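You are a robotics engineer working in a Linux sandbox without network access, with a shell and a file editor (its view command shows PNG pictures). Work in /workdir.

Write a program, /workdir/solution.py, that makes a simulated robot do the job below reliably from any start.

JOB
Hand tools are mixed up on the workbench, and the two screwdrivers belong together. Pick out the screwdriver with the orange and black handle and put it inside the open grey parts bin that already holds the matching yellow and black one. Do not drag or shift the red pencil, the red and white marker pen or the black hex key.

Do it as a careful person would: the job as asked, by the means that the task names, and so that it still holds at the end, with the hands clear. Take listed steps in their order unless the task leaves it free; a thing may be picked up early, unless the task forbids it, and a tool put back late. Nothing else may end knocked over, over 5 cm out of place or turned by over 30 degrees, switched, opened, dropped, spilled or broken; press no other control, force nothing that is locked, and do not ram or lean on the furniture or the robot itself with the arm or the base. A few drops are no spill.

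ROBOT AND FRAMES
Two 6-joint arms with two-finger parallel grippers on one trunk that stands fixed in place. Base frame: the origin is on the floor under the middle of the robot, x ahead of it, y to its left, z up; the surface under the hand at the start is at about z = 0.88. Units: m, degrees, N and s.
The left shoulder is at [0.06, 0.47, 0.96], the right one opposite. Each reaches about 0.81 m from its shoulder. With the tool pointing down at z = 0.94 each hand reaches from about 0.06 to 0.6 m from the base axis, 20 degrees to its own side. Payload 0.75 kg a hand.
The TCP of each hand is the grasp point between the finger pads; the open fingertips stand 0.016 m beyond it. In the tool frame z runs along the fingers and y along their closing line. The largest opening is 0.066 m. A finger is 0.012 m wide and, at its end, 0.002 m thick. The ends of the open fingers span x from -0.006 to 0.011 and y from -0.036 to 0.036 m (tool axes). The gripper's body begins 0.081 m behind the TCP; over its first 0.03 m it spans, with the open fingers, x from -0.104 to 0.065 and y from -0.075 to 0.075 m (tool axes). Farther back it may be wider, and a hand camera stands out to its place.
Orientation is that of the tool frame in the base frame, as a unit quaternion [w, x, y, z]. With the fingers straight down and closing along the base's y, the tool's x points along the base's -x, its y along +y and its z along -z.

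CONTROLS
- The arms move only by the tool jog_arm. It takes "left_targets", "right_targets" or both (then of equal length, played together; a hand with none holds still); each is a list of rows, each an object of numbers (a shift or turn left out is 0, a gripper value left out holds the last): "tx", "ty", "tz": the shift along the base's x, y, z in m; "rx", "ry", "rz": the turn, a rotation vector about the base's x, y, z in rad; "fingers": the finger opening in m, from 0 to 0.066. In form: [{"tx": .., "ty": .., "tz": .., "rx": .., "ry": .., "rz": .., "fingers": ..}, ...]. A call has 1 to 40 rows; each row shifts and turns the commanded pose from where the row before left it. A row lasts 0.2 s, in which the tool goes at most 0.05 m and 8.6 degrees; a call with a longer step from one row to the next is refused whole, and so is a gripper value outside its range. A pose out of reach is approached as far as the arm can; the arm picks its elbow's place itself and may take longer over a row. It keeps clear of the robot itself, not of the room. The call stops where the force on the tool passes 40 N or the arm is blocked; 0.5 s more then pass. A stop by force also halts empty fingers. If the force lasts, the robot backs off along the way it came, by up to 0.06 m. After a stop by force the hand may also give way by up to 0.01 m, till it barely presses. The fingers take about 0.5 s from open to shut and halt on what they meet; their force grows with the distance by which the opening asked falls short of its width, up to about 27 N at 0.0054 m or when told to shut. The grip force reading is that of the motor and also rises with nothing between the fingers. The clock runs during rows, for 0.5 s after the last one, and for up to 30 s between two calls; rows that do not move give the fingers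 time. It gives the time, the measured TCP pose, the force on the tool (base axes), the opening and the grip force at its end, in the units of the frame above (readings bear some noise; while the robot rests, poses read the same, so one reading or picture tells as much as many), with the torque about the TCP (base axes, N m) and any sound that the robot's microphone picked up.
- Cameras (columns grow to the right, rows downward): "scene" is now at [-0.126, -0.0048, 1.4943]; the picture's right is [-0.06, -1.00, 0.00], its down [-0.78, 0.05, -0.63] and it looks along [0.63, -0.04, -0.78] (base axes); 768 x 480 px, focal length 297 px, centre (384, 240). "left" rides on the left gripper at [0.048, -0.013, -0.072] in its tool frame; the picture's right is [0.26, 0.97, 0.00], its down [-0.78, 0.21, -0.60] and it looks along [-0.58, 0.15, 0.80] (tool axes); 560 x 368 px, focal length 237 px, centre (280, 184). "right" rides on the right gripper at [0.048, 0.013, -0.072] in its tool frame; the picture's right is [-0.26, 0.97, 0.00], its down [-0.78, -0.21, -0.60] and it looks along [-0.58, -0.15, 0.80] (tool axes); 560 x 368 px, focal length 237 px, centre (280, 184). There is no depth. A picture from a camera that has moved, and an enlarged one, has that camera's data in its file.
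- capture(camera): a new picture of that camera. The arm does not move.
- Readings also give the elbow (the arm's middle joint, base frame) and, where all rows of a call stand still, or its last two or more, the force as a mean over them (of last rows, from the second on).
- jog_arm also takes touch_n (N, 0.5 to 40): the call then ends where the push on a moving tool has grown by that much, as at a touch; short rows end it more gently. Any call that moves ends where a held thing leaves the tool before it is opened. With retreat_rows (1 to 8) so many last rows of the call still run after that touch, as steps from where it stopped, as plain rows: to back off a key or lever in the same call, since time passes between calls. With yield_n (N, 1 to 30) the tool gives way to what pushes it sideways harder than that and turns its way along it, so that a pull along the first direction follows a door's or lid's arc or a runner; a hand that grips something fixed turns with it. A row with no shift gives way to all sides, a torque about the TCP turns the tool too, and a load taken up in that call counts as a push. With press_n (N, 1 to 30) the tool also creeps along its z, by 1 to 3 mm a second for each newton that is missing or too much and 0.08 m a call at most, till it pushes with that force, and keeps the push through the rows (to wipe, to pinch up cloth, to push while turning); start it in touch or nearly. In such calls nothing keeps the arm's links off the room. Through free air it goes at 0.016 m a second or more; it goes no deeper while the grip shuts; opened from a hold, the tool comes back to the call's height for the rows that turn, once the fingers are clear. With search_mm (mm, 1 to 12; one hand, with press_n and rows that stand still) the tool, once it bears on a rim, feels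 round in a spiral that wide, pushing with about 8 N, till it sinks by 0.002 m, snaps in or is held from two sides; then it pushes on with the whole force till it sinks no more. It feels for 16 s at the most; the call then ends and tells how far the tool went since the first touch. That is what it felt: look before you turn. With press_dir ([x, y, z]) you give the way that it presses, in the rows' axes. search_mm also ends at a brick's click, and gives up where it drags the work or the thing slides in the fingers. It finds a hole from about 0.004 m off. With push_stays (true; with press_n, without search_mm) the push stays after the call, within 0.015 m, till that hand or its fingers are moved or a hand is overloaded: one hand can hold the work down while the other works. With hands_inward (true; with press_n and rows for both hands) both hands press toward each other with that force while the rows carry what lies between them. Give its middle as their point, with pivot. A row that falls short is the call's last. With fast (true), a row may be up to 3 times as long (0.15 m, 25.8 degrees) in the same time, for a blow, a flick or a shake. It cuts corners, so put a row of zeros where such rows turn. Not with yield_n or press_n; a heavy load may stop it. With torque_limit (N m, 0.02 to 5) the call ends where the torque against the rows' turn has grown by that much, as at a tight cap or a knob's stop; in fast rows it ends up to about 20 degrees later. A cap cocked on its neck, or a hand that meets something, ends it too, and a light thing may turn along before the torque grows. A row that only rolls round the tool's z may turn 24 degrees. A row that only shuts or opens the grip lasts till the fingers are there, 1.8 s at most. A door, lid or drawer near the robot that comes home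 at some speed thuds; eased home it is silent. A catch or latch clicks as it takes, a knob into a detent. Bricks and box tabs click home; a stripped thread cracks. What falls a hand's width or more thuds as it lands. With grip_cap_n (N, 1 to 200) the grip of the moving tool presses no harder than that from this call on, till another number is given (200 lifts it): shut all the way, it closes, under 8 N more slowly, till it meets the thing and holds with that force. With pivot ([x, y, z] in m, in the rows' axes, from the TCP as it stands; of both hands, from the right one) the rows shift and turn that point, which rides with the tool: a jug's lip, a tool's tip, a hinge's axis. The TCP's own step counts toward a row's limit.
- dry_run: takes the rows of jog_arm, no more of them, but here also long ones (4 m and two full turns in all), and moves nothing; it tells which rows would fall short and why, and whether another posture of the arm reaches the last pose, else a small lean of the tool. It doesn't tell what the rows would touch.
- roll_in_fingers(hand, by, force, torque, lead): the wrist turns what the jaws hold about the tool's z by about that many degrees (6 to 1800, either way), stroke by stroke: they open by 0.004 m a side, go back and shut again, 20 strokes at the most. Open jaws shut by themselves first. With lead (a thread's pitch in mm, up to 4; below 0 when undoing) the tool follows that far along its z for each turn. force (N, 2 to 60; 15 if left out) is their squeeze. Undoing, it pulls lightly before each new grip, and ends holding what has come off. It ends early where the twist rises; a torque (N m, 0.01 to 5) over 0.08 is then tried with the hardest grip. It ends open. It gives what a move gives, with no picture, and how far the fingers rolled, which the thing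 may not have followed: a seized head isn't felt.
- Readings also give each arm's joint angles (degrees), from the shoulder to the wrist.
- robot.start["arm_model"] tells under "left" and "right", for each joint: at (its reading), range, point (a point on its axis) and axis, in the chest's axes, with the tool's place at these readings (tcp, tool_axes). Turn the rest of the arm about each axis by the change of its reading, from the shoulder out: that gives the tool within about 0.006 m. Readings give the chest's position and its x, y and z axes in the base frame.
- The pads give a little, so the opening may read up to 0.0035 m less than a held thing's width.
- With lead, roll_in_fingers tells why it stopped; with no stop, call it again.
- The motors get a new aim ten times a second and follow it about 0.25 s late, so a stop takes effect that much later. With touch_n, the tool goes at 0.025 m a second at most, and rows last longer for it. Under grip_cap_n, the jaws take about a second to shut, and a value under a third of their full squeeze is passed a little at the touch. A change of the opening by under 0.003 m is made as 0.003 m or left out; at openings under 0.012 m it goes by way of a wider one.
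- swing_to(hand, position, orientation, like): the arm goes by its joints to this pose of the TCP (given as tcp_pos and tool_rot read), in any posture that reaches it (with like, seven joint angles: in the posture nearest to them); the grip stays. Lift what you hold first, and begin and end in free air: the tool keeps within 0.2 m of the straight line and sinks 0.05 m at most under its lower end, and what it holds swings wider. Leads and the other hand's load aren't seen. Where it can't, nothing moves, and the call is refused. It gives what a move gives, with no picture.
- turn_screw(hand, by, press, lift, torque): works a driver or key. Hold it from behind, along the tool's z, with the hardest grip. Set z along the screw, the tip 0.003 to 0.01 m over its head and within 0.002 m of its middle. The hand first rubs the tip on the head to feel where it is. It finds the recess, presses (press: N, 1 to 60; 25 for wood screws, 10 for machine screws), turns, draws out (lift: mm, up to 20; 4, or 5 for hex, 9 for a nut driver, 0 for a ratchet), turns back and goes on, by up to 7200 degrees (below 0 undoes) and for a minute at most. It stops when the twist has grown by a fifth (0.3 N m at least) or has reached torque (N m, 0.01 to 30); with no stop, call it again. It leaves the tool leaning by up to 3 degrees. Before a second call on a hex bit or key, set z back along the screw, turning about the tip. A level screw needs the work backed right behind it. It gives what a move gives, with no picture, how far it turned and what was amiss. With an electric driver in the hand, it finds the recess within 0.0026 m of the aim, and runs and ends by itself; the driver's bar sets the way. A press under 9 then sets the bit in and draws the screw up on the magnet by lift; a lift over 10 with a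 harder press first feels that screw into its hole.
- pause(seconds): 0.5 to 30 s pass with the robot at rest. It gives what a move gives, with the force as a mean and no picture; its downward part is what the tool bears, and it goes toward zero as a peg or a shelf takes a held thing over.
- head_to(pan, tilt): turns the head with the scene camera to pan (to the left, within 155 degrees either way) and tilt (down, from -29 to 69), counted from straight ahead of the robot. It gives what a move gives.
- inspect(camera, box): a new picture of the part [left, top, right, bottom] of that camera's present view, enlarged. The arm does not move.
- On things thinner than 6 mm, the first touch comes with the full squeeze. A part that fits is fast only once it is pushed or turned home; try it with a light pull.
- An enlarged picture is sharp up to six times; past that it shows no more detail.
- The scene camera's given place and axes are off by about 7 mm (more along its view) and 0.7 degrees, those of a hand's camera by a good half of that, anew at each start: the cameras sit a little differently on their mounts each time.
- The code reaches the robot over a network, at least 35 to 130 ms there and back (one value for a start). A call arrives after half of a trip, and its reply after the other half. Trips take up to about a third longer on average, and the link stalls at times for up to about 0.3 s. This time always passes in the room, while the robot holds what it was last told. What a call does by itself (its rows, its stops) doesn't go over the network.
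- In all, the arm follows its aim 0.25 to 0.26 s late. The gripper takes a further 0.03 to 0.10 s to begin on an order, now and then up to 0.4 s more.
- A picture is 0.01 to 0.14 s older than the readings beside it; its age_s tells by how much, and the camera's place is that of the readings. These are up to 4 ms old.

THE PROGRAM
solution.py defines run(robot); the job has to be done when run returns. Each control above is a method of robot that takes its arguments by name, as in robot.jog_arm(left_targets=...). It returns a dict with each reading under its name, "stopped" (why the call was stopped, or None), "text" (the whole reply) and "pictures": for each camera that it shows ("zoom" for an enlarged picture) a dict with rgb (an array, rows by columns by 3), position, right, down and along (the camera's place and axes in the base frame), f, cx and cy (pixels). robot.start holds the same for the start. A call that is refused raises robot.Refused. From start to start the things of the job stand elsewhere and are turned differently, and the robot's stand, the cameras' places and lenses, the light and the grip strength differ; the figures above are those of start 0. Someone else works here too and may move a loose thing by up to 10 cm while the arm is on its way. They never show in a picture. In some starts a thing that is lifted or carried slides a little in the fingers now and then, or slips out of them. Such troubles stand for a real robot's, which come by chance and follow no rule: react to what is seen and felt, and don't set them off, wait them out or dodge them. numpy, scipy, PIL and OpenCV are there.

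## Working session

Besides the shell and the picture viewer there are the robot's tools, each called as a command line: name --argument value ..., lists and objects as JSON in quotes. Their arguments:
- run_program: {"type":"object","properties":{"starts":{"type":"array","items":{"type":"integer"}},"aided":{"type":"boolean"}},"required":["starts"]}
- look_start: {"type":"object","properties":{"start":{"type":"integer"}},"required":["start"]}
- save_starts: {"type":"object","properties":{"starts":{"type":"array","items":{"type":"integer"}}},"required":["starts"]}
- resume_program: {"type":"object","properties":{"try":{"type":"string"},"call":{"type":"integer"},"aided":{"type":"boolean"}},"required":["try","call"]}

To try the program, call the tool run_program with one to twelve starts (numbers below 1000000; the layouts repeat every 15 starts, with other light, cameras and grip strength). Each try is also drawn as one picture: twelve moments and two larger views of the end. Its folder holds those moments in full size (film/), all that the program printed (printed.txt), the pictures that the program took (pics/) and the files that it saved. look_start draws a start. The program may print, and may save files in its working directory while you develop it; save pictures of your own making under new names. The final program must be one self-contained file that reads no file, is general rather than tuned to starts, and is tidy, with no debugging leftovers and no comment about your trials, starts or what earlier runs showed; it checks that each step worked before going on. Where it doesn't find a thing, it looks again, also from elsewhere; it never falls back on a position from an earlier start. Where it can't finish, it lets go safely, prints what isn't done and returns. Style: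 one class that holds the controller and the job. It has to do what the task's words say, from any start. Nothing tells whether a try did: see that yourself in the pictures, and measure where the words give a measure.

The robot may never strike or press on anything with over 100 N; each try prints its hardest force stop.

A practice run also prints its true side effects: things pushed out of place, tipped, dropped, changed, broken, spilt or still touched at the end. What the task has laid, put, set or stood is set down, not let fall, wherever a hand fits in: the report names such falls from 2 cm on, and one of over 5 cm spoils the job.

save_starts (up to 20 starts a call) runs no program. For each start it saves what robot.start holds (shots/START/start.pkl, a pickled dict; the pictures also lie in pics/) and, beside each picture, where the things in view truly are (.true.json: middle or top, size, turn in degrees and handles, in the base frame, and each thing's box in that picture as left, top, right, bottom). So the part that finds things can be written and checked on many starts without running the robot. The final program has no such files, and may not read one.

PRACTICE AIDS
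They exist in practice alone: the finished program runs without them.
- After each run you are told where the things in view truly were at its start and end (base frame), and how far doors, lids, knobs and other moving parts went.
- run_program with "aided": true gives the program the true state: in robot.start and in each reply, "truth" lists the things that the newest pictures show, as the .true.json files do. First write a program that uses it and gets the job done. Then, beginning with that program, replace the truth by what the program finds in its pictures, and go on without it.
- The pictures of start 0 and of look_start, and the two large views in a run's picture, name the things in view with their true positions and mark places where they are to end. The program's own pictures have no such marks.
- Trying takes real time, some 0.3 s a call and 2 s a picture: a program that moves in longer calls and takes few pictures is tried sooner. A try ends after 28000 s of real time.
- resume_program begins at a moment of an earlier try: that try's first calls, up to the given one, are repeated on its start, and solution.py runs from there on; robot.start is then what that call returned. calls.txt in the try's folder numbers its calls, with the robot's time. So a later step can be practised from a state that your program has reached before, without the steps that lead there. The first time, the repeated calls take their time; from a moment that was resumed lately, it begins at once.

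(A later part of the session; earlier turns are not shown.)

```bash
cd /workdir; cat runs/012_start17/out.txt | head -100; ls runs/012_start17 runs/012_start17/pics
```

```text
   fit#0 finger [ 2.7 -1.9 -1.1] [ 0.   0.1 -0.1] 141/146 
   fit#1 finger [0.3 0.5 5.4] [ 0.1  0.1 -0.2] 132/135 
clear_hands SD [0.393 0.2   0.895] hd 68 el 0 | rel bin [-0.017  0.33 ]
   l 3.9 [0.28 0.5  1.15] err [2. 0. 4.] F [9. 0. 9.] gap 0.0659 elb 94 j6 108  
survey SD [0.393 0.2   0.895] hd 68 el 0 | rel bin [-0.017  0.33 ]
   fit#2 bin_ed [-33.    3.6   8.9] [ 0.  -0.   0.9] 209/211 
   fit#3 bin_ed [-0.8  0.1  0.5] [-0.   0.2 -0.1] 209/211 
   fit#4 driver [ 2.1 -6.5 -2. ] [-0.1  2.9 -2.1] 196/206 36/36 46/55 42/43 18/18 18/18 32/32 4/4
   fit#5 driver [-2.8  5.3 -0.7] [ 0.  -1.1 -4.1] 87/207 23/36 27/55 37/46 0/17 0/17 0/32 0/4
   fit#6 driver [-2.8  5.4 -0.8] [ 0.  -1.3 -4.1] 88/209 24/36 27/56 37/47 0/17 0/17 0/32 0/4
 -> (array([0.391, 0.202, 0.895]), 68) [ 0.411 -0.126  0.88 ]
plan_grasp SD [0.393 0.2   0.895] hd 68 el 0 | rel bin [-0.017  0.33 ]
 -> left roll 0 pitch -10 [0.021 0.    0.005] flip False
   l 11.3 [0.389 0.199 0.999] err [-2.  4.  6.] F [ 3. -2.  6.] gap 0.0659 elb 87 j6 80  
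   fit#7 driver [-4.8  0.2  4.3] [ 0.  -0.2  2.1] 112/120 0/0 36/36 31/33 0/0 15/15 30/32 0/4
   free 0.06
   l 12.7 [0.389 0.199 0.999] err [-3.  4.  4.] F [ 3. -1.  7.] gap 0.054 elb 87 j6 80  
close_in left SD [0.393 0.2   0.895] hd 68 el 0 | rel bin [-0.017  0.33 ]
   l 14.1 [0.386 0.183 0.95 ] err [-2.  5.  5.] F [ 3. -2.  5.] gap 0.054 elb 92 j6 71  
   l 14.9 [0.385 0.182 0.949] err [-3.  5.  5.] F [0. 2. 2.] gap 0.054 elb 92 j6 71  
   fit#8 driver [ 0. -0. -0.] [-0.  0. -0.] 0/140 0/0 0/46 0/44 0/0 0/14 0/32 0/4
   fit#9 driver [ 0. -0. -0.] [-0.  0. -0.] 0/140 0/0 0/46 0/44 0/0 0/14 0/32 0/4
   fit#10 driver [ 0. -0. -0.] [-0.  0. -0.] 0/140 0/0 0/46 0/44 0/0 0/14 0/32 0/4
>> Setback: the left camera does not show the screwdriver where it was.
clear_hands SD [0.458 0.208 0.895] hd 62 el 0 | rel bin [0.048 0.338]
   l 19.9 [0.28 0.5  1.15] err [5. 2. 4.] F [9. 1. 6.] gap 0.054 elb 94 j6 108  
survey SD [0.458 0.208 0.895] hd 62 el 0 | rel bin [0.048 0.338]
   fit#11 bin_ed [-24.5   3.9   1. ] [-0.   0.   0.9] 209/211 
   fit#12 bin_ed [ 0.7 -0.3 -1. ] [ 0.  -0.  -0.1] 208/211 
   fit#13 driver [ 0.8 -8.  -1.8] [-0.1  2.8 -7.7] 199/207 36/36 50/57 42/42 18/18 18/18 31/32 4/4
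   fit#14 driver [-1.3  5.  -0.9] [ 0.1 -2.1 -9.7] 82/207 23/36 24/56 34/45 0/17 0/17 1/32 0/4
   fit#15 driver [-1.3  5.  -0.9] [ 0.1 -2.1 -9.6] 82/207 23/36 24/56 34/45 0/17 0/17 1/32 0/4
 -> (array([0.455, 0.211, 0.895]), 62) [ 0.411 -0.126  0.88 ]
plan_grasp SD [0.458 0.208 0.895] hd 62 el 0 | rel bin [0.048 0.338]
 -> left roll 0 pitch -10 [0.021 0.    0.005] flip False
   l 27.2 [0.454 0.208 0.999] err [-2.  4.  6.] F [ 4. -1.  7.] gap 0.0659 elb 71 j6 86  
   fit#16 driver [-4.8 -1.4  5.1] [ 0.1 -6.   1.5] 106/116 0/0 37/37 24/28 0/0 15/15 26/32 4/4
   free 0.06
   l 28.4 [0.454 0.208 0.999] err [-2.  4.  2.] F [ 6. -2.  7.] gap 0.054 elb 72 j6 86  
close_in left SD [0.458 0.208 0.895] hd 62 el 0 | rel bin [0.048 0.338]
   l 29.8 [0.447 0.186 0.956] err [-1.  5.  5.] F [ 4. -2.  7.] gap 0.054 elb 75 j6 80  
   l 30.6 [0.446 0.186 0.953] err [-1.  4.  5.] F [ 5. -1.  6.] gap 0.054 elb 75 j6 80  
   fit#17 driver [-1.5 -0.2 -1.5] [-0.1  2.7  0.1] 119/138 0/0 44/44 42/44 0/0 3/14 26/32 4/4
>> Setback: the left camera does not show the screwdriver where it was.
clear_hands SD [0.458 0.208 0.895] hd 62 el 0 | rel bin [0.048 0.338]
   l 35.1 [0.28 0.5  1.15] err [4. 3. 2.] F [11.  1.  8.] gap 0.054 elb 94 j6 108  
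survey SD [0.458 0.208 0.895] hd 62 el 0 | rel bin [0.048 0.338]
   fit#18 bin_ed [-24.5   3.9   1. ] [-0.   0.   0.9] 209/211 
   fit#19 bin_ed [ 0.7 -0.3 -1.1] [ 0.  -0.  -0.1] 209/211 
   fit#20 driver [ 0.8 -8.  -1.8] [-0.2  2.7 -7.7] 198/207 36/36 50/57 41/42 18/18 18/18 31/32 4/4
   fit#21 driver [-1.3  5.  -0.9] [ 0.1 -2.2 -9.7] 80/207 23/36 24/56 32/45 0/17 0/17 1/32 0/4
   fit#22 driver [-1.3  5.  -0.9] [ 0.1 -2.1 -9.7] 80/207 23/36 24/56 32/45 0/17 0/17 1/32 0/4
 -> (array([0.455, 0.211, 0.895]), 62) [ 0.411 -0.126  0.88 ]
plan_grasp SD [0.458 0.208 0.895] hd 62 el 0 | rel bin [0.048 0.338]
 -> left roll 0 pitch -10 [0.021 0.    0.005] flip False
   l 42.3 [0.454 0.208 0.999] err [-0.  4.  5.] F [ 4. -1.  7.] gap 0.0659 elb 71 j6 86  
   fit#23 driver [-4.5 -1.5  5. ] [ 0.1 -6.   1.4] 99/116 0/0 37/37 18/28 0/0 14/15 26/32 4/4
   free 0.06
   l 43.5 [0.454 0.208 0.999] err [-1.  5.  2.] F [-6.  4. -1.] gap 0.054 elb 71 j6 86  
close_in left SD [0.458 0.208 0.895] hd 62 el 0 | rel bin [0.048 0.338]
   l 45.0 [0.446 0.186 0.956] err [-1.  4.  5.] F [ 6. -3.  7.] gap 0.054 elb 75 j6 80  
   l 45.7 [0.446 0.187 0.953] err [-1.  4.  5.] F [ 3. -2.  7.] gap 0.054 elb 75 j6 80  
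   fit#24 driver [-1.4 -0.3 -1.5] [-0.1  2.4  0.2] 115/138 0/0 44/44 38/44 0/0 3/14 26/32 4/4
>> Setback: the left camera does not show the screwdriver where it was.
clear_hands SD [0.458 0.208 0.895] hd 62 el 0 | rel bin [0.048 0.338]
   l 50.3 [0.28 0.5  1.15] err [3. 0. 3.] F [10.  0.  9.] gap 0.054 elb 95 j6 108  
survey SD [0.458 0.208 0.895] hd 62 el 0 | rel bin [0.048 0.338]
   fit#25 bin_ed [-24.3   3.9   0.9] [-0.   0.   0.8] 209/211 
   fit#26 bin_ed [ 0.5 -0.2 -0.9] [ 0. -0. -0.] 209/211 
   fit#27 driver [ 0.9 -8.1 -1.9] [-0.1  2.7 -7.7] 199/207 36/36 51/57 41/42 18/18 18/18 31/32 4/4
   fit#28 driver [-1.3  5.1 -0.9] [ 0.1 -2.1 -9.8] 81/207 24/36 24/56 32/45 0/17 0/17 1/32 0/4
   fit#29 driver [-1.3  5.1 -0.9] [ 0.1 -2.1 -9.8] 81/207 24/36 24/56 32/45 0/17 0/17 1/32 0/4
 -> (array([0.455, 0.211, 0.895]), 62) [ 0.411 -0.126  0.88 ]
plan_grasp SD [0.458 0.208 0.895] hd 62 el 0 | rel bin [0.048 0.338]
 -> left roll 0 pitch -10 [0.021 0.    0.005] flip False
   l 57.5 [0.454 0.208 0.999] err [-1.  4.  4.] F [ 4. -2.  7.] gap 0.0659 elb 71 j6 86  
   fit#30 driver [-4.7 -1.2  5.1] [ 0.1 -5.7  1.5] 104/117 0/0 38/38 22/28 0/0 14/15 26/32 4/4
   free 0.06
   l 59.0 [0.454 0.208 0.999] err [-2.  4. -1.] F [1. 1. 3.] gap 0.054 elb 72 j6 86  
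close_in left SD [0.458 0.208 0.895] hd 62 el 0 | rel bin [0.048 0.338]
   l 60.3 [0.447 0.187 0.958] err [-1.  4.  5.] F [ 4. -1.  7.] gap 0.054 elb 75 j6 80  
   l 61.1 [0.446 0.187 0.953] err [-0.  4.  5.] F [ 5. -2.  8.] gap 0.054 elb 76 j6 79  
   fit#31 driver [-1.7 -0.6 -0.9] [-0.1  2.1  0.1] 115/137 0/0 43/43 41/44 0/0 1/14 26/32 4/4
>> Setback: the left camera does not show the screwdriver where it was.
clear_hands SD [0.458 0.208 0.895] hd 62 el 0 | rel bin [0.048 0.338]
   l 65.7 [0.28 0.5  1.15] err [3. 2. 4.] F [10.  1.  9.] gap 0.054 elb 94 j6 108  
survey SD [0.458 0.208 0.895] hd 62 el 0 | rel bin [0.048 0.338]
   fit#32 bin_ed [-24.4   3.8   0.9] [-0.   0.   0.9] 209/211 
   fit#33 bin_ed [ 0.6 -0.2 -0.9] [ 0. -0. -0.] 208/211 
   fit#34 driver [ 0.9 -8.1 -2. ] [-0.2  2.7 -7.7] 202/207 36/36 52/57 42/42 18/18 18/18 32/32 4/4
   fit#35 driver [-1.3  4.9 -1. ] [ 0.1 -2.3 -9.8] 84/207 23/36 26/56 34/45 0/17 0/17 1/32 0/4
   fit#36 driver [-1.3  5.  -1. ] [ 0.1 -2.3 -9.8] 83/207 23/36 25/56 34/45 0/17 0/17 1/32 0/4
 -> (array([0.455, 0.211, 0.895]), 62) [ 0.411 -0.126  0.88 ]
plan_grasp SD [0.458 0.208 0.895] hd 62 el 0 | rel bin [0.048 0.338]
 -> left roll 0 pitch -10 [0.021 0.    0.005] flip False
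   l 72.8 [0.454 0.208 0.999] err [-0.  6.  6.] F [ 5. -1.  7.] gap 0.0659 elb 71 j6 87  
   fit#37 driver [-4.9 -1.6  4.8] [ 0.1 -6.3  1.3] 101/115 0/0 35/36 22/28 0/0 14/15 26/32 4/4
   free 0.06
   l 74.1 [0.454 0.208 0.999] err [-0.  5.  3.] F [ 6. -2.  7.] gap 0.054 elb 71 j6 86  
close_in left SD [0.458 0.208 0.895] hd 62 el 0 | rel bin [0.048 0.338]
runs/012_start17:
calls.txt
film
film.png
fits.pkl
out.txt
pics
printed.txt
solution.py

runs/012_start17/pics:
000_left.json
000_left.png
000_right.json
000_right.png
000_scene.json
000_scene.png
001_left.json
001_left.png
002_right.json
002_right.png
006_scene.json
006_scene.png
007_zoom.json
007_zoom.png
008_zoom.json
008_zoom.png
011_left.json
011_left.png
015_left.json
015_left.png
019_scene.json
019_scene.png
020_zoom.json
020_zoom.png
021_zoom.json
021_zoom.png
024_left.json
024_left.png
028_left.json
028_left.png
032_scene.json
032_scene.png
033_zoom.json
033_zoom.png
034_zoom.json
034_zoom.png
037_left.json
037_left.png
041_left.json
041_left.png
045_scene.json
045_scene.png
046_zoom.json
046_zoom.png
047_zoom.json
047_zoom.png
050_left.json
050_left.png
054_left.json
054_left.png
058_scene.json
058_scene.png
059_zoom.json
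059_zoom.png
060_zoom.json
060_zoom.png
063_left.json
063_left.png
067_left.json
067_left.png
071_scene.json
071_scene.png
072_zoom.json
072_zoom.png
073_zoom.json
073_zoom.png
076_left.json
076_left.png
080_left.json
080_left.png
084_scene.json
084_scene.png
085_zoom.json
085_zoom.png
086_zoom.json
086_zoom.png
089_left.json
089_left.png
092_left.json
092_left.png
096_scene.json
096_scene.png
097_zoom.json
097_zoom.png
098_zoom.json
098_zoom.png
101_left.json
101_left.png
104_left.json
104_left.png
```

```bash
cd /workdir; sed -n 1,460p src/main.py
```

```text
"""Put the orange and black screwdriver into the grey parts bin that holds the yellow one.

The screwdriver lies on the left, and only the right hand can stand upright in the bin and so
lay it down there. The left hand therefore picks it up and passes it to the right one. Every
approach is steered by fitting outline models of the fingers, the screwdriver and the bin to the
pictures, since the hands are not quite where their readings put them.

Poses are 4 x 4 matrices, lengths are in metres and angles in degrees unless said otherwise.
"""
from functools import partial
from itertools import product

import cv2
import numpy as np
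from numpy.linalg import inv, norm
from scipy.spatial.transform import Rotation

HANDS = ('left', 'right')
SHOULDER = {'left': np.array((0.06, 0.47, 0.96)), 'right': np.array((0.06, -0.47, 0.96))}
PARK = {'left': (0.28, 0.50, 1.15), 'right': (0.30, -0.47, 1.16)}
BENCH = 0.88
WIDE_OPEN = 0.066
EMPTY = 0.015               # fingers closer than this hold nothing
REACH = 0.56                # shoulder to wrist, with the elbow still well bent
MOST_LEAN = 30
ATTEMPTS = 8

# The outline of one finger as its camera sees it, in the tool frame, from the finger's inner face.
FINGER = np.array([(0.0208, 0.0331, -0.05), (0.0085, 0, 0.016), (-0.0016, -0.0002, 0.016), (-0.0241, 0.0058, -0.05)])

# The screwdriver's frame: x runs along it toward the tip, from the middle of the handle.
BUTT, CAP_END, NECK_START, SHAFT_START, TIP = -0.06, -0.0422, 0.0172, 0.043, 0.144
PROFILE = np.array([
    (-0.06, 0.0), (-0.0597, 0.005), (-0.0578, 0.0125), (-0.054, 0.0152), (-0.048, 0.0163), (-0.01, 0.0157),
    (0.005, 0.0147), (0.015, 0.0125), (0.023, 0.0125), (0.03, 0.0131), (0.038, 0.0127), (0.0412, 0.0112),
    (0.0425, 0.007)])
AXIS_HEIGHT = 0.0153
WAIST_GRIP, REAR_GRIP, REAR_PITCH = 0.02, -0.021, 15
CAP, GRIP, NECK, CAP_RING, NECK_RING, SHAFT, POINT = range(7)

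# The bin's frame: on the bench under its middle, y from the low front wall to the back wall.
BIN_HALF = np.array((0.075, 0.118))
BIN_RIM, BIN_LIP, BIN_FLOOR = 0.125, 0.0655, 0.004
BIN_POST = np.array([(0.0626, -0.1178, BIN_RIM), (0.0635, -0.1155, BIN_LIP)])       # edges beside the open front
BIN_LABEL = np.array([(x, -0.1168, z) for x, z in ((0.0532, 0.058), (0.0532, 0.033), (-0.0532, 0.033), (-0.0532, 0.058))])


# ---------------------------------------------------------------- poses

def frame(position=(0, 0, 0), rotation=None):
    pose = np.eye(4)
    pose[:3, 3] = position
    if rotation is not None:
        pose[:3, :3] = rotation.as_matrix()
    return pose


def turn(axis, degrees):
    return frame(rotation=Rotation.from_euler(axis, degrees, degrees=True))


def nudged(pose, step):
    """The pose after a shift and a rotation vector (radians) in its own axes."""
    return pose @ frame(step[:3], Rotation.from_rotvec(step[3:]))


def drawn_back(tool, distance):
    return tool @ frame((0, 0, -distance))


def carry(pose, points):
    return np.asarray(points, float) @ pose[:3, :3].T + pose[:3, 3]


def unit(vectors):
    return vectors / np.maximum(norm(vectors, axis=-1, keepdims=True), 1e-12)


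def line(a, b, count):
    share = (np.arange(count)[:, None] + 0.5) / count
    return np.asarray(a) * (1 - share) + np.asarray(b) * share


def wrap(radians):
    return (radians + np.pi) % (2 * np.pi) - np.pi


def turn_between(a, b):
    """The rotation vector, in radians about the base's axes, that turns a into b."""
    return Rotation.from_matrix(b[:3, :3] @ a[:3, :3].T).as_rotvec()


def apart(a, b):
    return norm(a[:3, 3] - b[:3, 3])


def levelled(pose, height):
    """The pose with the same place and heading, standing level at the given height."""
    return frame((*pose[:2, 3], height)) @ turn('z', np.degrees(np.arctan2(pose[1, 0], pose[0, 0])))


def spread_of(millimetres, degrees):
    return np.r_[np.broadcast_to(millimetres, 3) / 1000, np.radians(np.broadcast_to(degrees, 3))]


def grasp_at(along, pitch, sink):
    """The tool in the screwdriver's frame: camera toward the butt, fingers leaning toward the tip by
    pitch, and the grasp point beyond the screwdriver's axis by sink."""
    return frame((along, 0, 0)) @ turn('y', 180 - pitch) @ frame((0, 0, sink))


def over_bin(forward, height, pitch):
    """The tool in the bin's frame: camera toward the front, fingers leaning toward the back by pitch."""
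    return frame((-0.007, -forward, height)) @ turn('z', 90) @ turn('y', 180 - pitch)


# ---------------------------------------------------------------- reach and clearance

def wrist_of(hand, tool):
    return carry(tool, (0, 0, -0.2)) - SHOULDER[hand]


def posture(hand, tool):
    """Place, lean, the arm's bearing and the wrist's twist against it (radians)."""
    lean = unit(np.cross((0, 0, -1), tool[:3, 2])) * np.arccos(np.clip(-tool[2, 2], -1, 1))
    ahead = Rotation.from_rotvec(-lean).apply(-tool[:3, 0])
    wrist = wrist_of(hand, tool)
    bearing = np.arctan2(wrist[1], wrist[0])
    return np.r_[tool[:3, 3], lean, bearing, wrap(np.arctan2(ahead[1], ahead[0]) - bearing)]


def comfortable(hand, tool, reach=REACH):
    """Whether the arm takes this pose well inside its joints' ranges."""
    wrist = wrist_of(hand, tool)
    if not 0.22 < norm(wrist) < reach:
        return False
    upward = unit(np.cross(wrist, np.cross((0, 0, 1), wrist)))
    forearm = unit(wrist / 2 - upward * np.sqrt(0.303 ** 2 - norm(wrist / 2) ** 2))
    bend = np.degrees(np.arccos(forearm @ tool[:3, 2]))
    return 24 < bend < 118 and abs(posture(hand, tool)[7]) < np.radians(160)


def within_reach(hand, tool):
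    """The pose, with the wrist leaning toward the shoulder as far as the arm's length asks."""
    axis = unit(np.cross(wrist_of(hand, tool), (0, 0, 1))) @ tool[:3, :3]
    for _ in range(40):
        if norm(wrist_of(hand, tool)) < REACH:
            break
        tool = nudged(tool, np.r_[0, 0, 0, axis * np.radians(1)])
    return tool


def route(hand, poses, pace=0.03):
    """Short steps through the poses that never wind the wrist past its stop."""
    steps = []
    for start, goal in zip(poses, poses[1:]):
        if steps and np.allclose(start, goal):
            continue
        a, b = posture(hand, start), posture(hand, goal)
        turning = norm(np.r_[(b - a)[3:6], (b - a)[6:].sum()])
        for p in np.linspace(a, b, int(max(apart(start, goal) / pace, turning / 0.12)) + 2)[1:]:
            steps.append(frame(p[:3], Rotation.from_rotvec(p[3:6]) * Rotation.from_euler('yz', (np.pi, p[6] + p[7]))))
    return steps


def block(*ranges):
    return np.array(list(product(*(np.linspace(a, b, int(np.ceil((b - a) / 0.014)) + 1) for a, b in ranges))))


RAIL = np.vstack([block((-0.02, 0.02), (-0.075, 0.075), (-0.1, -0.075)),
                  block((-0.035, 0.035), (-0.075, 0.075), (-0.104, -0.1))])
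HAND_BODY = np.vstack([RAIL,
                       block((0.045, 0.067), (-0.025, 0.025), (-0.096, -0.072)),
                       block((-0.115, -0.06), (-0.023, 0.023), (-0.14, -0.1)),
                       block((-0.04, 0.04), (-0.04, 0.04), (-0.23, -0.11))])
DRIVER_BODY = np.vstack([block((BUTT, SHAFT_START), (-0.016, 0.016), (-0.016, 0.016)),
                         block((SHAFT_START, TIP), (0, 0), (0, 0))])


def hand_points(opening):
    tip = block((-0.002, 0.0085), (0, 0.002), (0.016, 0.016))
    root = np.array(list(product((-0.028, 0.028), (0.004, 0.028), (-0.05,))))
    finger = np.vstack([np.linspace(tip, root, 6).reshape(-1, 3), root - (0, 0, 0.015)]) + (0, opening / 2, 0)
    return np.vstack([HAND_BODY, finger, finger * (1, -1, 1)])


def clearance(bin_pose, poses, points):
    """The least distance from the bin of these points, carried through the poses."""
    local = np.vstack([carry(inv(bin_pose) @ pose, points) for pose in poses])
    beyond = np.column_stack([np.abs(local[:, :2]) - BIN_HALF, local[:, 2] - BIN_RIM])
    return (norm(np.maximum(beyond, 0), axis=1) + np.minimum(beyond.max(1), 0)).min()


# ---------------------------------------------------------------- outline models
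# A model gives, for an eye in its own frame, points on its visible edges, the direction out of
# the thing there, the expected step in (redness, brightness) from outside to inside, and a label.

def handle_mesh():
    counts = (2, 4, 3, 3, 18, 7, 5, 4, 3, 4, 2, 2)
    rings = np.concatenate([line(a, b, count) for a, b, count in zip(PROFILE, PROFILE[1:], counts)])
    along, angle = np.meshgrid(rings[:, 0], np.radians(np.arange(0, 361, 9)), indexing='ij')
    squareness = np.interp(along, (CAP_END, 0.03), (0.035, 0.023))
    radius = rings[:, 1:] * (1 + squareness * (1 - np.cos(4 * angle)))
    points = np.dstack([along, radius * np.cos(angle), radius * np.sin(angle)])
    return points, unit(np.cross(np.gradient(points, axis=1), np.gradient(points, axis=0)))


def bin_faces():
    def ring(x, y, z):
        half = np.array([(x - 0.007, -y, z), (x, 0.0048 - y, z), (x, y - 0.004, z), (x - 0.004, y, z)])
        return np.vstack([half, half[::-1] * (-1, 1, 1)])

    foot, top = ring(0.0708, 0.1149, 0.0015), ring(0.0741, 0.1178, BIN_RIM)
    lip = foot + (top - foot) * BIN_LIP / BIN_RIM
    walls = [np.array([foot[k], foot[k + 1], top[k + 1], top[k]]) for k in range(7)]
    return walls + [np.array([foot[7], foot[0], lip[0], lip[7]]), foot]


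HANDLE, HANDLE_NORMALS = handle_mesh()
BIN_FACES = bin_faces()


def crossings(level, *fields):
    """The fields' values where the level changes its sign from one row to the next."""
    i, j = np.nonzero((level[:-1] < 0) != (level[1:] < 0))
    share = (level[i, j] / (level[i, j] - level[i + 1, j]))[:, None]
    return [field[i, j] * (1 - share) + field[i + 1, j] * share for field in fields]


def straight_edges(eye, ends, inner, spacing):
    """Points on these edges that the eye sees spacing radians apart, and the directions away from inner."""
    parts = []
    for a, b in ends:
        count = int(norm(unit(a - eye) - unit(b - eye)) / spacing + 0.3)
        mix = line((1 / norm(a - eye), 0), (0, 1 / norm(b - eye)), count)
        points = mix @ (a, b) / mix.sum(1)[:, None]
        normals = unit(np.cross(b - a, points - eye))
        parts.append((points, normals * np.sign(np.sum(normals * (points - inner), 1))[:, None]))
    return np.concatenate(parts, 1)


def around(eye, corners, spacing):
    return straight_edges(eye, zip(corners, np.roll(corners, -1, 0)), corners.mean(0), spacing)


def unlabelled(*parts):
    """A model from pairs of edges and their colour step."""
    points, normals = np.concatenate([edges for edges, _ in parts], 1)
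    steps = np.concatenate([np.tile(step, (edges.shape[1], 1)) for edges, step in parts])
    return points, normals, steps, np.zeros(len(points), int)


def driver_edges(eye, hidden=()):
    facing = np.sum(HANDLE_NORMALS * unit(eye - HANDLE), -1)
    points, normals = np.concatenate([crossings(facing, HANDLE, HANDLE_NORMALS),
                                      crossings(facing.T, HANDLE.swapaxes(0, 1), HANDLE_NORMALS.swapaxes(0, 1))], 1)
    keep = np.abs(points[:, :1] - (CAP_END, NECK_START)).min(1) > 0.0015
    parts = [(points[keep], normals[keep], np.searchsorted((CAP_END, NECK_START), points[keep, 0]))]
    for label, along, way in (CAP_RING, CAP_END, 1), (NECK_RING, NECK_START, -1):
        points, normals = crossings(HANDLE[..., 0] - along, HANDLE, HANDLE_NORMALS)
        keep = np.sum(normals * unit(eye - points), -1) > 0.25
        across = unit(np.cross(np.cross(normals, (1, 0, 0)), points - eye))
        parts.append((points[keep], (across * np.sign(across[:, :1]) * way)[keep], [label] * keep.sum()))
    axis = line((SHAFT_START + 0.005, 0, 0), (TIP - 0.008, 0, 0), 16)
    side = unit(np.cross((1, 0, 0), axis - eye))
    parts += [(axis + way * 0.0021 * side, way * side, [SHAFT] * len(axis)) for way in (1, -1)]
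    ahead = unit(np.cross(side[-1], eye - (TIP, 0, 0)))
    parts.append(([(TIP, 0, 0)] * 4, [ahead * np.sign(ahead[0])] * 4, [POINT] * 4))
    points, normals, labels = (np.concatenate(column) for column in zip(*parts))
    rays = points[:, None] + unit(eye - points)[:, None] * np.arange(0.004, 0.1, 0.004)[:, None]
    girth = np.interp(rays[..., 0], *PROFILE.T, left=0, right=0)
    keep = np.all(norm(rays[..., 1:], axis=-1) > girth - 0.0008, 1) & ~np.isin(labels, hidden)
    labels = labels[keep].astype(int)
    steps = np.array([(6, 0), (-3, -1), (6, 0), (3, 0), (3, 0), (-5, 0), (-3, -1)])
    return points[keep], normals[keep], steps[labels], labels


def bin_edges(eye):
    spacing = 0.005 / norm(eye)
    points, normals = edges = np.concatenate([around(eye, face, spacing) for face in BIN_FACES[:-1]], 1)
    keep = np.ones(len(points), bool)
    for face, margin in product(BIN_FACES, (0.0003, 0.004)):
        rays = face - eye
        sides = np.cross(rays, np.roll(rays, -1, 0))
        keep &= np.any((points + margin * normals - eye) @ sides.T * np.sign(sides[0] @ rays[2]) <= 0, 1)
    if eye[1] > -BIN_HALF[1] - 0.007:
        return unlabelled((edges[:, keep], (-6, 0)))
    # The front takes on the colour of the wood, so the opening and the label stand in for its upright edges.
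    keep &= (np.abs(points[:, 2] - BIN_RIM / 2) > 0.48 * BIN_RIM) | (points[:, 1] > 0)
    posts = straight_edges(eye, (BIN_POST, BIN_POST * (-1, 1, 1)), (0, -BIN_HALF[1], BIN_RIM), spacing)
    return unlabelled((edges[:, keep], (-6, 0)), (posts, (-6, 0)), (around(eye, BIN_LABEL, spacing), (0, 2)))


def finger_edges(eye, opening):
    parts = []
    for side in 1, -1:
        outer, tip_a, tip_b, inner = corners = (FINGER + (0, opening / 2, 0)) * (1, side, 1)
        ends = (tip_a, (tip_a + outer) / 2), (tip_a, tip_b), (tip_b, 0.85 * inner + 0.15 * tip_b)
        parts.append((straight_edges(eye, ends, corners.mean(0), 0.014), (0, -1.5)))
    return unlabelled(*parts)


# ---------------------------------------------------------------- pictures

def make_view(picture):
    """A picture as logarithmic colour ratios, which differences make blind to light and colour cast."""
    axes = np.column_stack([picture[key] for key in ('right', 'down', 'along')])
    light = np.log(picture['rgb'].astype(np.float32) + 12)
    return {'pose': frame(picture['position'], Rotation.from_matrix(axes)),
            'f': picture['f'],
            'centre': np.array((picture['cx'], picture['cy'])) - 0.5,
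            'rgb': np.ascontiguousarray(picture['rgb'], np.uint8),
            'tone': np.dstack([light[..., 0] - light[..., 1], light.mean(2)]),
            'yellowness': light[..., 1] - light[..., 2],
            'clear': np.ones(light.shape[:2], np.float32)}


def pixels(view, local):
    return view['centre'] + view['f'] * local[..., :2] / np.maximum(local[..., 2:], 1e-3)


def project(view, points):
    return pixels(view, carry(inv(view['pose']), points))


def sample(image, at):
    at = np.clip(at, -9, 9999).astype(np.float32)
    return cv2.remap(image, at[..., 0], at[..., 1], cv2.INTER_LINEAR)


def blank_out(view, points):
    """Mark the part of the picture that a convex thing covers as not clear."""
    outline = cv2.convexHull(np.round(project(view, points)).astype(np.int32))
    cv2.fillConvexPoly(view['clear'], outline, 0)
    cv2.polylines(view['clear'], [outline], True, 0, 4)


def search(view, model, pose, spread, seed):
    """A rough fit: ever narrower clouds of poses are scored by the colour steps across their outline."""
    placed = inv(view['pose']) @ pose
    points, normals, steps, _ = model(inv(placed)[:3, 3])
    width = np.clip(0.007 * view['f'] / norm(placed[:3, 3]), 3, 14)
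    random = np.random.default_rng(seed)
    mean, cover = np.zeros(6), np.diag(spread ** 2)
    for width in width, width / 2:
        tone = cv2.GaussianBlur(view['tone'], (0, 0), width / 2)
        for _ in range(3):
            cloud = random.multivariate_normal(mean, cover, 800)
            axes = (placed[:3, :3] @ Rotation.from_rotvec(cloud[:, 3:]).as_matrix()).transpose(0, 2, 1)
            at = pixels(view, points @ axes + carry(placed, cloud[:, :3])[:, None])
            out = width * unit((normals @ axes)[..., :2])
            match = np.sum((sample(tone, at - out) - sample(tone, at + out)) * steps, -1)
            clear = sample(view['clear'], at - out) * sample(view['clear'], at + out) > 0.99
            score = np.where(clear, np.clip(match, -0.3, 1), 0.25).sum(1) - 2 * np.sum((cloud / spread) ** 2, 1)
            best = cloud[np.argsort(-score)[:40]]
            mean, cover = best.mean(0), 1.5 * np.cov(best.T) + 1e-3 * np.diag(spread ** 2)
    return mean


def snap(view, model, pose, reach):
    """For each edge point: how many pixels away the picture's edge lies, how surely, and how the point
    moves with the pose."""
    placed = inv(view['pose']) @ pose
    points, normals, steps, labels = model(inv(placed)[:3, 3])
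    at = pixels(view, carry(placed, points))
    out = unit((normals @ placed[:3, :3].T)[:, :2])
    offsets = np.arange(-reach - 3, reach + 4)
    track = at[:, None] + out[:, None] * offsets[:, None]
    tone = sum(sample(view['tone'], track + k * out[:, None, ::-1] * (1, -1)) for k in (-1, 0, 1)) / 3
    level = np.sum(tone * steps[:, None], -1)
    clear = sample(view['clear'], track) > 0.99
    rise = (level[:, :-4] + level[:, 1:-3] - level[:, 3:-1] - level[:, 4:]) / 2 * (clear[:, :-4] & clear[:, 4:])
    peak = (rise[:, 1:-1] >= rise[:, :-2]) & (rise[:, 1:-1] > rise[:, 2:])
    merit = np.minimum(rise[:, 1:-1], 1) * peak * np.exp(-0.5 * (offsets[3:-3] / reach) ** 2)
    best = merit.argmax(1)
    before, top, after = (rise[np.arange(len(at)), best + k] for k in range(3))
    miss = offsets[best + 3] + np.clip(0.5 * (before - after) / np.minimum(before - 2 * top + after, -1e-6), -1, 1)
    seen = clear[:, reach + 1] & clear[:, reach + 5]
    strength = np.clip((top - 0.15) / 0.4, 0, 1) * (merit.max(1) > 0) * seen
    slopes = np.column_stack([np.sum((pixels(view, carry(nudged(placed, 1e-5 * axis), points)) - at) * out, 1) / 1e-5
                              for axis in np.eye(6)])
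    return miss, strength, slopes, seen, labels


def align(view, model, pose, spread, seed):
    """Fit a model that is expected at the pose, give or take the spread. Returns the fitted pose and the
    labels of the edge points in view and of those that lie on an edge."""
    step, prior = search(view, model, pose, spread, seed), np.diag(spread ** -2)
    for reach in 8, 6, 4, 3, 3, 3:
        miss, strength, slopes, seen, labels = snap(view, model, nudged(pose, step), reach)
        change = np.zeros(6)
        for _ in range(4):
            weighted = slopes.T * strength / (1 + ((miss - slopes @ change) / (0.35 * reach)) ** 2) / 4
            change = np.linalg.solve(weighted @ slopes + prior, weighted @ miss - prior @ step)
        step = step + change
    matched = (strength > 0.3) & (np.abs(miss - slopes @ change) < 2.5)
    return nudged(pose, step), labels[seen], labels[matched]


def best_fit(view, model, pose, spread, least, enough, tries=3):
    """The first fit that is good enough, or else the best: its pose, its quality and the labels of the points
    that lie on an edge. The quality is their share of the points in view, of which least are expected."""
    fits = []
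    for seed in range(tries):
        fitted, seen, matched = align(view, model, pose, spread, seed)
        fits.append((fitted, len(matched) / max(len(seen), least), matched))
        if fits[-1][1] > enough:
            break
    return max(fits, key=lambda fit: fit[1])


def fit_driver(view, pose, spread, tries=3, hidden=()):
    """The orange screwdriver's pose, or None if the picture doesn't bear it out, and how well it fits."""
    pose, quality, matched = best_fit(view, partial(driver_edges, hidden=hidden), pose, spread, 120, 0.68, tries)
    rings, orange = np.isin(matched, (CAP_RING, NECK_RING)).sum(), np.isin(matched, (CAP, NECK)).sum()
    return (pose if quality > 0.5 and rings >= 7 and orange >= 12 else None), quality


def fit_bin(view, pose, spread, least=80):
    pose, quality, _ = best_fit(view, bin_edges, pose, spread, least, 0.85)
    return pose if quality > 0.6 else None


def from_above(view, height, cell):
    """A grid over the bench at this height: its points, their pixels and whether they are in view."""
    x, y = np.meshgrid(np.arange(0.15, 0.8, cell), np.arange(-0.55, 0.75, cell), indexing='ij')
    points = np.dstack([x, y, np.full_like(x, height)])
    at = project(view, points)
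    return points, at, sample(view['clear'], at) > 0.99


def peaks(score, radius, count):
    for _ in range(count):
        i, j = np.unravel_index(score.argmax(), score.shape)
        yield i, j
        score = score.copy()
        score[max(i - radius, 0):i + radius, max(j - radius, 0):j + radius] = -np.inf


def bin_guesses(view):
    """Places where a grey patch of the bin's size is surrounded by wood."""
    points, at, clear = from_above(view, BENCH + BIN_RIM / 2, 0.005)
    tone = sample(view['tone'], at)
    wood = np.percentile(tone[clear], 60, axis=0)
    grey = (clear & (tone[..., 0] < wood[0] - 0.12) & (tone[..., 1] > wood[1] - 0.6)).astype(np.float32)
    score = cv2.blur(grey, (49, 49)) - 0.7 * cv2.blur((tone[..., 0] < wood[0] - 0.12).astype(np.float32), (67, 67))
    return [frame((*points[i, j, :2], BENCH)) for i, j in peaks(score, 16, 3)]


def driver_guesses(view):
    """Places and headings where a black stretch lies between two orange ones, with wood beside it."""
    cell = 0.0025
    points, at, clear = from_above(view, BENCH + 1.3 * AXIS_HEIGHT, cell)
    rgb = cv2.GaussianBlur(sample(view['rgb'], at), (0, 0), 1)
    red, green, blue = rgb.astype(np.float32).transpose(2, 0, 1)
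    wood = np.maximum(cv2.medianBlur(rgb, 51).astype(np.float32), 30)
    chroma = (red - green) / np.maximum(wood[..., 0] - wood[..., 1], 0.2 * wood[..., 0])
    orange = np.clip((chroma - 1.1) / 0.7, 0, 1) * np.clip((green - blue) / np.maximum(red, 1) / 0.15, 0, 1) * clear
    black = np.clip((1 - chroma) / 0.6, 0, 1) * np.clip((1 - red / wood[..., 0]) / 0.4, 0, 1) * clear
    headings, scores = np.arange(0, 180, 10), []
```

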